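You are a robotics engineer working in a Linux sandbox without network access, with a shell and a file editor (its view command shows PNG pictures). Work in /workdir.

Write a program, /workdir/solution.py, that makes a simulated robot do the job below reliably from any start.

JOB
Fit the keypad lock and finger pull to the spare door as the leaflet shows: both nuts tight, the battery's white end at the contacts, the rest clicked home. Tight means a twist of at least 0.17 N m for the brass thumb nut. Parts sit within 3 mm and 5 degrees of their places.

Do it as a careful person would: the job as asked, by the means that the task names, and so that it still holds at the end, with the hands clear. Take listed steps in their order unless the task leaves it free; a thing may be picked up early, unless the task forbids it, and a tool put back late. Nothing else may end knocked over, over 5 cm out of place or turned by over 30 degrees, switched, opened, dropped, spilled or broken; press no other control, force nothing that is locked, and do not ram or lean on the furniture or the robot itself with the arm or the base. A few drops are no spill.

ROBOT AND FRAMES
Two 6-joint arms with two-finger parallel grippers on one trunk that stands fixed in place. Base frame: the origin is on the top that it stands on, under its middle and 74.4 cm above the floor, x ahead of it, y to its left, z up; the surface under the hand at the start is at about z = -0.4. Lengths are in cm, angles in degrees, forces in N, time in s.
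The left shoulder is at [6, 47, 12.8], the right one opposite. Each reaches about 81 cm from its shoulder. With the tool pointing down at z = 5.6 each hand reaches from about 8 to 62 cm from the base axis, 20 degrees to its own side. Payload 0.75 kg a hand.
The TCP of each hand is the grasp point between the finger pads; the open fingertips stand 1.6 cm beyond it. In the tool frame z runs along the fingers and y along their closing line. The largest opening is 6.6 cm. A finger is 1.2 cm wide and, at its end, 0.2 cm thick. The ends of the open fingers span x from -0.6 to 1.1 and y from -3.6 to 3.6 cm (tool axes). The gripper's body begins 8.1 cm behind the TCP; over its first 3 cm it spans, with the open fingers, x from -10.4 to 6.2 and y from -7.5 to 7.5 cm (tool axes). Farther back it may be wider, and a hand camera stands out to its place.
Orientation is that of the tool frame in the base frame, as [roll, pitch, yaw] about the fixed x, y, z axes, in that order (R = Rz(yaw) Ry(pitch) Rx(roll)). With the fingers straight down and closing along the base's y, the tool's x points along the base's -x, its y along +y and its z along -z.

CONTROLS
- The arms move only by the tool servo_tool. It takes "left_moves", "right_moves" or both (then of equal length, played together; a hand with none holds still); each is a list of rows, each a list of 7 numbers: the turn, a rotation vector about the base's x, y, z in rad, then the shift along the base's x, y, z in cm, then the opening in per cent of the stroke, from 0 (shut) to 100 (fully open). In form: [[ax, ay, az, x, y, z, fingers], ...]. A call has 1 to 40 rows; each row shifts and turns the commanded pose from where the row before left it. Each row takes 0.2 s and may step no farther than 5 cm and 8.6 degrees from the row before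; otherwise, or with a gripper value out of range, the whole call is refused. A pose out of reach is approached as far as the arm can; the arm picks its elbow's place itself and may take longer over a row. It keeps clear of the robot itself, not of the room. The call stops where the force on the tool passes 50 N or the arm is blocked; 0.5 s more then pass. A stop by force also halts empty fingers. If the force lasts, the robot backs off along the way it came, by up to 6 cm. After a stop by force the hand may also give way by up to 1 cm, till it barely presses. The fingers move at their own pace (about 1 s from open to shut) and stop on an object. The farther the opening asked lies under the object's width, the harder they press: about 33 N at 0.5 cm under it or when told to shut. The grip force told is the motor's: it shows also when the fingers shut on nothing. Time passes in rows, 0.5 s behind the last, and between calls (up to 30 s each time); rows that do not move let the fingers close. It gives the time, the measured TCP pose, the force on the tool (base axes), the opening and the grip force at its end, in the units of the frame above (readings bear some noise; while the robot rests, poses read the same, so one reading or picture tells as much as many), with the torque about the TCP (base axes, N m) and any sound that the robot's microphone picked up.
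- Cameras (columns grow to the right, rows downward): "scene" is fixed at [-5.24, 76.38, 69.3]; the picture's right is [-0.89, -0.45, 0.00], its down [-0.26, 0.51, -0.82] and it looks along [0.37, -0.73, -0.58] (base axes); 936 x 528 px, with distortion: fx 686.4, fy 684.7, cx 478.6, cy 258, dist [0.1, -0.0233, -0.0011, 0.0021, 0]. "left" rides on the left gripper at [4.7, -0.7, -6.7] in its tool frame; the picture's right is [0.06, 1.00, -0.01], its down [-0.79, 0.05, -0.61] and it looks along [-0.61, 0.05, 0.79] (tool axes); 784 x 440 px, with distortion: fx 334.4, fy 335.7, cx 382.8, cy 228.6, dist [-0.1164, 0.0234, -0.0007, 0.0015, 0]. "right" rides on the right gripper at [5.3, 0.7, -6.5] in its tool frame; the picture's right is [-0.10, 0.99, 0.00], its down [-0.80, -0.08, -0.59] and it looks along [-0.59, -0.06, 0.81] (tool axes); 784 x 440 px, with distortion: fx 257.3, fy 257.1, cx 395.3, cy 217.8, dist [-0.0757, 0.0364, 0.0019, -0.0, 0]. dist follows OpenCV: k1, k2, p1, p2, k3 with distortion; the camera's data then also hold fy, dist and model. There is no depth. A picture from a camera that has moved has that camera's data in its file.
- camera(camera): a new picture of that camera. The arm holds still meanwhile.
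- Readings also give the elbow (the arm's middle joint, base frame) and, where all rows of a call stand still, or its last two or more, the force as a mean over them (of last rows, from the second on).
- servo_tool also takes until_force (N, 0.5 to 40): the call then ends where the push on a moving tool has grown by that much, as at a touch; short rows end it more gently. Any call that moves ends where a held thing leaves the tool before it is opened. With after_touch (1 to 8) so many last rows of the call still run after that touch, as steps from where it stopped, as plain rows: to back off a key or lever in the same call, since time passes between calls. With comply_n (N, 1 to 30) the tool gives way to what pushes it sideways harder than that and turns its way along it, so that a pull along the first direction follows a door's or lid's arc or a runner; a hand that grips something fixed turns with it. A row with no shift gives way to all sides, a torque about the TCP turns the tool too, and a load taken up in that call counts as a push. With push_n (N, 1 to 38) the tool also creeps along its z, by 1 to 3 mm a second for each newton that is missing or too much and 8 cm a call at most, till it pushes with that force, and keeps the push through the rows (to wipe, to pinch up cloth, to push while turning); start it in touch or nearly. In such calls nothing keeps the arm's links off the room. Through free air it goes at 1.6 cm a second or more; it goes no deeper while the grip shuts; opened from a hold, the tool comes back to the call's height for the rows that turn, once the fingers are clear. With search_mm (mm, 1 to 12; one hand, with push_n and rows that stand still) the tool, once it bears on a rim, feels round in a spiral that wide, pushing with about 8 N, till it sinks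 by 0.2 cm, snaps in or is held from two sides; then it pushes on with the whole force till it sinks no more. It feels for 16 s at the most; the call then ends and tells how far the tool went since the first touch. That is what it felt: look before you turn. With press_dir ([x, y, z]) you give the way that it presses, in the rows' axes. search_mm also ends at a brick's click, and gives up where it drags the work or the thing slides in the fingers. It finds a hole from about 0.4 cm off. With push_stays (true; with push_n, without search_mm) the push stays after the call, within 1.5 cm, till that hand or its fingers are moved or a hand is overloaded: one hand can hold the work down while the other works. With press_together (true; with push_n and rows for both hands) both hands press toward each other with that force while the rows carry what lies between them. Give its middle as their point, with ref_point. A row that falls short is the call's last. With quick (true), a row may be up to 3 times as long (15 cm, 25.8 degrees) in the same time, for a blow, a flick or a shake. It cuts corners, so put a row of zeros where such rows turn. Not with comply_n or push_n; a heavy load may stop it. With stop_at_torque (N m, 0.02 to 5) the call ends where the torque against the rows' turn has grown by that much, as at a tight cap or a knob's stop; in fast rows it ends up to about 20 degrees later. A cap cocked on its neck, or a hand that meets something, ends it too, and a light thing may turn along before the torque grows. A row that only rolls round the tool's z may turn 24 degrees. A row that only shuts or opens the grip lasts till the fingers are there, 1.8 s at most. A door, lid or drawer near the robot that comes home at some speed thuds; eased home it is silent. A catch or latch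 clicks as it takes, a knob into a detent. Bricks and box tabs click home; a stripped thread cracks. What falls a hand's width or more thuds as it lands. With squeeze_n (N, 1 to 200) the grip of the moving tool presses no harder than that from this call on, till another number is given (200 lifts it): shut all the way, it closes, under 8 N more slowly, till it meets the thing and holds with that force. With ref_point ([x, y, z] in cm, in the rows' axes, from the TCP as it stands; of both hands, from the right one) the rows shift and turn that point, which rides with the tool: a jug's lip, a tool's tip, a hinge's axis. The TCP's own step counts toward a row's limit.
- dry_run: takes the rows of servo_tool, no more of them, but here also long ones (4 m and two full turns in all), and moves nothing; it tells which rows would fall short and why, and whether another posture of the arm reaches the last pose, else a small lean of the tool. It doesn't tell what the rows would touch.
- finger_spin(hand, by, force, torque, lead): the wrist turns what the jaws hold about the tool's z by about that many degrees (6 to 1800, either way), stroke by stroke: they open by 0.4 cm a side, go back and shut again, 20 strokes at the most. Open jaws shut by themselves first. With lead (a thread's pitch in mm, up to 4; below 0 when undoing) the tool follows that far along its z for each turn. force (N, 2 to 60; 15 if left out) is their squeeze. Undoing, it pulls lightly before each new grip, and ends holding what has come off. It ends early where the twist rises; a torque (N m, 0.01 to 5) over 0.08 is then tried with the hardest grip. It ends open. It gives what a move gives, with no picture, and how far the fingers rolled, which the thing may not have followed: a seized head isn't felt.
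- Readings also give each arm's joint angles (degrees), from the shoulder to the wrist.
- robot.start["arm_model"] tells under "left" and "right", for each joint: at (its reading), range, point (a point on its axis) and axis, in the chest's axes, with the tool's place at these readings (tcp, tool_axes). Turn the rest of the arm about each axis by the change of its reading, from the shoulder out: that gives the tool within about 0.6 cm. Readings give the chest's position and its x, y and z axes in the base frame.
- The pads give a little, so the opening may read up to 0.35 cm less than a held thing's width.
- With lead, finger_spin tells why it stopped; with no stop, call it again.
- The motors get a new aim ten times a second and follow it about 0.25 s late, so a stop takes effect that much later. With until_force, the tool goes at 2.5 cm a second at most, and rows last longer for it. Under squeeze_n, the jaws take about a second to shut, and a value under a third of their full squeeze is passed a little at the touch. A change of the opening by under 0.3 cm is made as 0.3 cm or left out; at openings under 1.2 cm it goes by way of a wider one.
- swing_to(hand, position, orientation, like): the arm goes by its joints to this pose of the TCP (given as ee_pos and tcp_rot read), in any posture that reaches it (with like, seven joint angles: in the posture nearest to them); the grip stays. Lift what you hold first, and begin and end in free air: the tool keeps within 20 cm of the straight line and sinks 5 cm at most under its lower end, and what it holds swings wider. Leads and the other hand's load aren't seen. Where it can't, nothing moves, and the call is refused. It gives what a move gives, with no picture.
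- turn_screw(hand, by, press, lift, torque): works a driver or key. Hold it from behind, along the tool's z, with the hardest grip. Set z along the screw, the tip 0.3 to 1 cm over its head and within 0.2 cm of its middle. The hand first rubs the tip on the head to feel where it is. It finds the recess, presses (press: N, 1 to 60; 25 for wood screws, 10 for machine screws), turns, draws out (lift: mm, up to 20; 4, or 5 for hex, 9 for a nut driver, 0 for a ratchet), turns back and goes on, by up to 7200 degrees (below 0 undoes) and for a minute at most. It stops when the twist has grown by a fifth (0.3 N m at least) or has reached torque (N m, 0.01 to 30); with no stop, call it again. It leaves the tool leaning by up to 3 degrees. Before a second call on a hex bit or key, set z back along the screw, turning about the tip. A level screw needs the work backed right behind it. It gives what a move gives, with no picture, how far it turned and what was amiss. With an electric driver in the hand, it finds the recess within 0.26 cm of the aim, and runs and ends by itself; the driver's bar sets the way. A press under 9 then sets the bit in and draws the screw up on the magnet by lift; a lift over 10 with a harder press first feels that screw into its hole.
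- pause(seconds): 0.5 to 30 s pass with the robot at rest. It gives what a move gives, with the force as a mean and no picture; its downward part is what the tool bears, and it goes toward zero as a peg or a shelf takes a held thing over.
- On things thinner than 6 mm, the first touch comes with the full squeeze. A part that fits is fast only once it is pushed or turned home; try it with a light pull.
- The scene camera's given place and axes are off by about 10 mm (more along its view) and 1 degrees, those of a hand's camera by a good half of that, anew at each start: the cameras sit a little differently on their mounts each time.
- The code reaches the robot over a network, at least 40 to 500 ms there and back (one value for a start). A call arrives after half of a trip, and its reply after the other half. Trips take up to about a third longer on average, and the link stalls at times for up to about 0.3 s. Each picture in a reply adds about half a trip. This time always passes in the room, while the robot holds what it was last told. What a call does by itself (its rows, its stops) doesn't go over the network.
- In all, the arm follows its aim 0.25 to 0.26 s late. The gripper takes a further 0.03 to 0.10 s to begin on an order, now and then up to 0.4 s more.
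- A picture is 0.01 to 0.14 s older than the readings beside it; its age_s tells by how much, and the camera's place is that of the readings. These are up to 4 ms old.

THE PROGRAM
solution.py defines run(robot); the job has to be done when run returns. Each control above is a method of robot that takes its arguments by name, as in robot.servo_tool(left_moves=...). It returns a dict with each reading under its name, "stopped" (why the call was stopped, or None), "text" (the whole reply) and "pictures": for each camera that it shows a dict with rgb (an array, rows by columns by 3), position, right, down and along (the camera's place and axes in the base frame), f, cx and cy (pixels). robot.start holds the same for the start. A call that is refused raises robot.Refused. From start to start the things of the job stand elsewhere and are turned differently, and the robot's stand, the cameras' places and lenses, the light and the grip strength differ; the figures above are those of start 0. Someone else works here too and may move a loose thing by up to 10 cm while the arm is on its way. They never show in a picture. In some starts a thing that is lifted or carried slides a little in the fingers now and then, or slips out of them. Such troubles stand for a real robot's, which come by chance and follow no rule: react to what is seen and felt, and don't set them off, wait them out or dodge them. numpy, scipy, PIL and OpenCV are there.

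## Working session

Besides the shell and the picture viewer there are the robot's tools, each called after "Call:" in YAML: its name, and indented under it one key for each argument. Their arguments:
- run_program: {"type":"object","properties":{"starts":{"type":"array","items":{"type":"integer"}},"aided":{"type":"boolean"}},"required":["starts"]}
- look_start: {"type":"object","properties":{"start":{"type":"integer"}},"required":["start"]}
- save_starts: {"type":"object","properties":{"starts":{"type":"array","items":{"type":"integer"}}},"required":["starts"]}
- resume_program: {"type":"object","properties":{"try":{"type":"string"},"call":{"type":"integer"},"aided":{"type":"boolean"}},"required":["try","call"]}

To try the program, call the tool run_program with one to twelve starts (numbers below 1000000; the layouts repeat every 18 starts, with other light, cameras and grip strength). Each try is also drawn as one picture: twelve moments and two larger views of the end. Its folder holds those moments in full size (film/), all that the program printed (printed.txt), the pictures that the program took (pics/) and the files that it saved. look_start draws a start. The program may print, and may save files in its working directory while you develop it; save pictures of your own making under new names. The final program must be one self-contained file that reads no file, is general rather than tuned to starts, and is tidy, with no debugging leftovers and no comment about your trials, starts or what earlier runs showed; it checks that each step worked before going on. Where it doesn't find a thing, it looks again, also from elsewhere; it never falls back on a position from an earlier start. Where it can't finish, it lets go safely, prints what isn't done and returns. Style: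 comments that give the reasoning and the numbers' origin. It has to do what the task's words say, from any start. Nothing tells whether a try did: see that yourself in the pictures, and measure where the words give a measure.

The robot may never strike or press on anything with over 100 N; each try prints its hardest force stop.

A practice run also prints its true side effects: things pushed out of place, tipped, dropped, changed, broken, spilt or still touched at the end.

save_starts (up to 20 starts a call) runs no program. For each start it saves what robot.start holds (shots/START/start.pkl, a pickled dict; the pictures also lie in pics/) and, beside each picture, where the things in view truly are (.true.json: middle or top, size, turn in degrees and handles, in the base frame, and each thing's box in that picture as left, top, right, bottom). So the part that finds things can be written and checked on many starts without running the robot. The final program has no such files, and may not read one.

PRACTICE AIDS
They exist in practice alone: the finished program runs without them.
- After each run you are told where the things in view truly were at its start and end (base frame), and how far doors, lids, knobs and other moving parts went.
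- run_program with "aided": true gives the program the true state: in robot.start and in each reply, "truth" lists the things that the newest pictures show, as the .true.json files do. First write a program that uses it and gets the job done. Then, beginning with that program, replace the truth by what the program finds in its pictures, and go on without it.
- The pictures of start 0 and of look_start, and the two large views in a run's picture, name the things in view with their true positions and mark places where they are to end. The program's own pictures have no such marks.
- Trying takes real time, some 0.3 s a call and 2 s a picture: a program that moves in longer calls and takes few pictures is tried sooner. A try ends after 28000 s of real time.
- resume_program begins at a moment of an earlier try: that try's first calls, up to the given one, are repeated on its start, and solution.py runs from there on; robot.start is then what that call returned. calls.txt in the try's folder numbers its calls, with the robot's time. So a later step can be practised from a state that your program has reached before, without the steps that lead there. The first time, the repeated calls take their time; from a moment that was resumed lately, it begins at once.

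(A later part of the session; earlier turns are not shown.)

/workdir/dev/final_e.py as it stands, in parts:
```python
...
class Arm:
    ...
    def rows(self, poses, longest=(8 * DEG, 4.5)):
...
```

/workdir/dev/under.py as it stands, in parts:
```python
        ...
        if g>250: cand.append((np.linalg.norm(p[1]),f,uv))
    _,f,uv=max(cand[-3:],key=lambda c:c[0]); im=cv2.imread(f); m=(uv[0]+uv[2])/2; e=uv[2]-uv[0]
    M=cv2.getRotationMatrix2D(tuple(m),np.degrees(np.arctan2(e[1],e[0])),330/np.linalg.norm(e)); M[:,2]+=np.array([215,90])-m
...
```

View /workdir/dev/m.jpg

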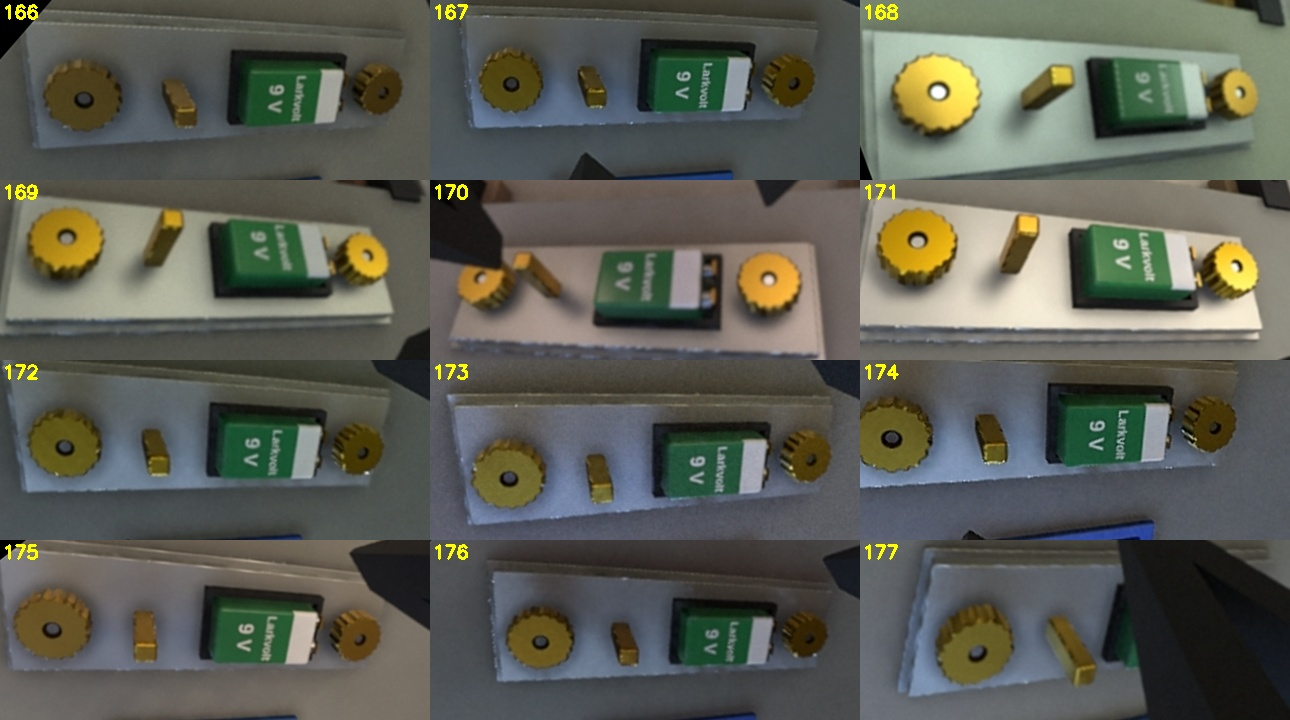

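View /workdir/runs/066_start176/film.png

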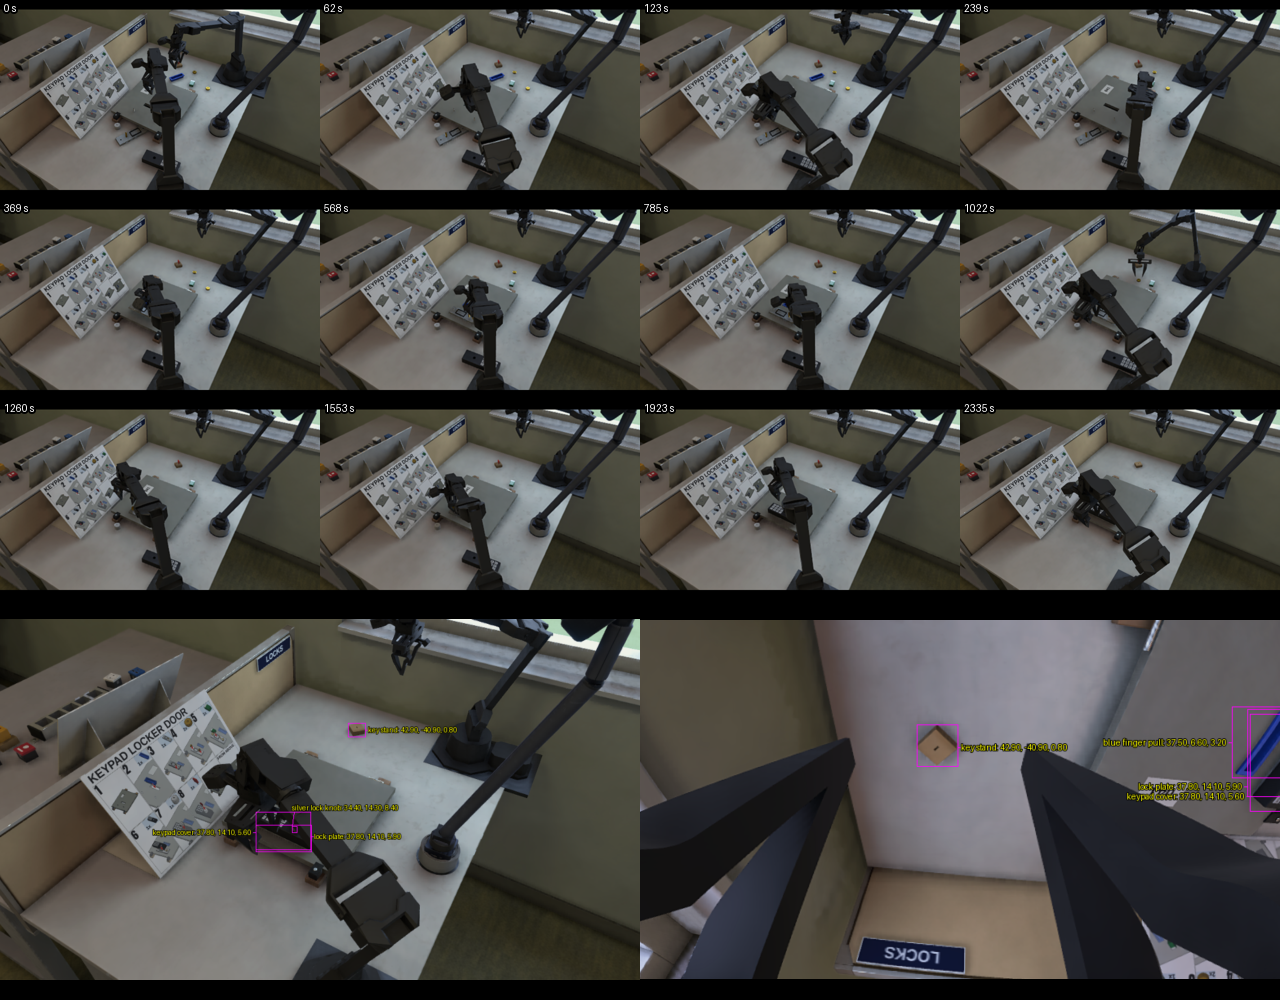

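```bash
cd /workdir; sed 's/_,f,uv=max(cand\[-3:\],key=lambda c:c\[0\])/_,f,uv=min(cand[-3:],key=lambda c:c[0])/' dev/under.py > /tmp/u.py; python /tmp/u.py 066 "{177:(38.1,7.8,5.3,-91)}"; python - <<'E'
import cv2,glob,numpy as np
L=[l.split() for l in open('/workdir/runs/066_start176/calls.txt') if l[0].isdigit()]
n=[int(b[0]) for a,b in zip(L,L[1:]) if b[3]=='pause' and a[3]!='camera' and L[min(L.index(b)+1,len(L)-1)][3]!='camera']
n+=[int(b[0]) for a,b in zip(L,L[1:]) if b[3]=='pause' and a[3]=='camera' and float(b[1])-float(a[1])>1.9]
print(n)
fs=sorted(glob.glob('/workdir/runs/066_start176/pics/*.png'),key=lambda f:int(f.split('/')[-1].split('_')[0]))[3:]
cams=[int(l[0]) for l in L if l[3]=='camera']; rows=[cv2.imread('/workdir/dev/m.jpg')]
for k in n[:3]:
    i=sum(c<k for c in cams)
    rows.append(np.hstack([cv2.resize(cv2.imread(f),(430,241)) for f in fs[i-1:i+2]]))
cv2.imwrite('/workdir/dev/m.jpg',np.vstack(rows))
E
```

```text
[477, 921]
```

View /workdir/dev/m.jpg

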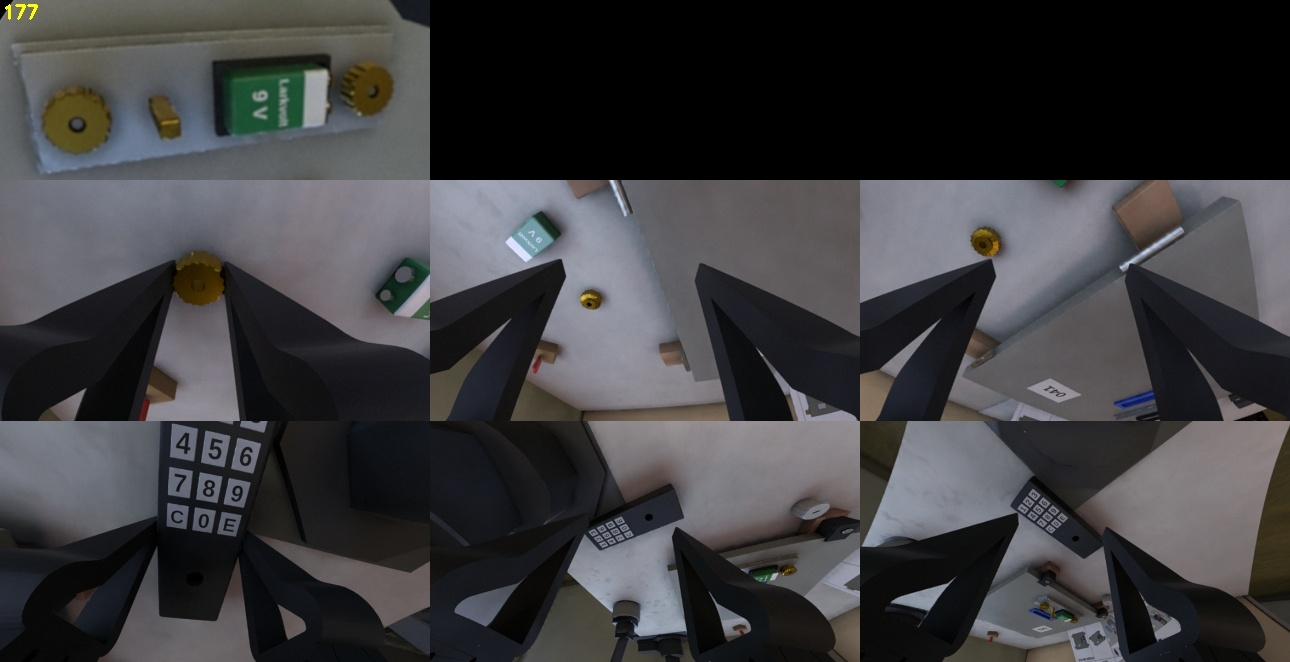

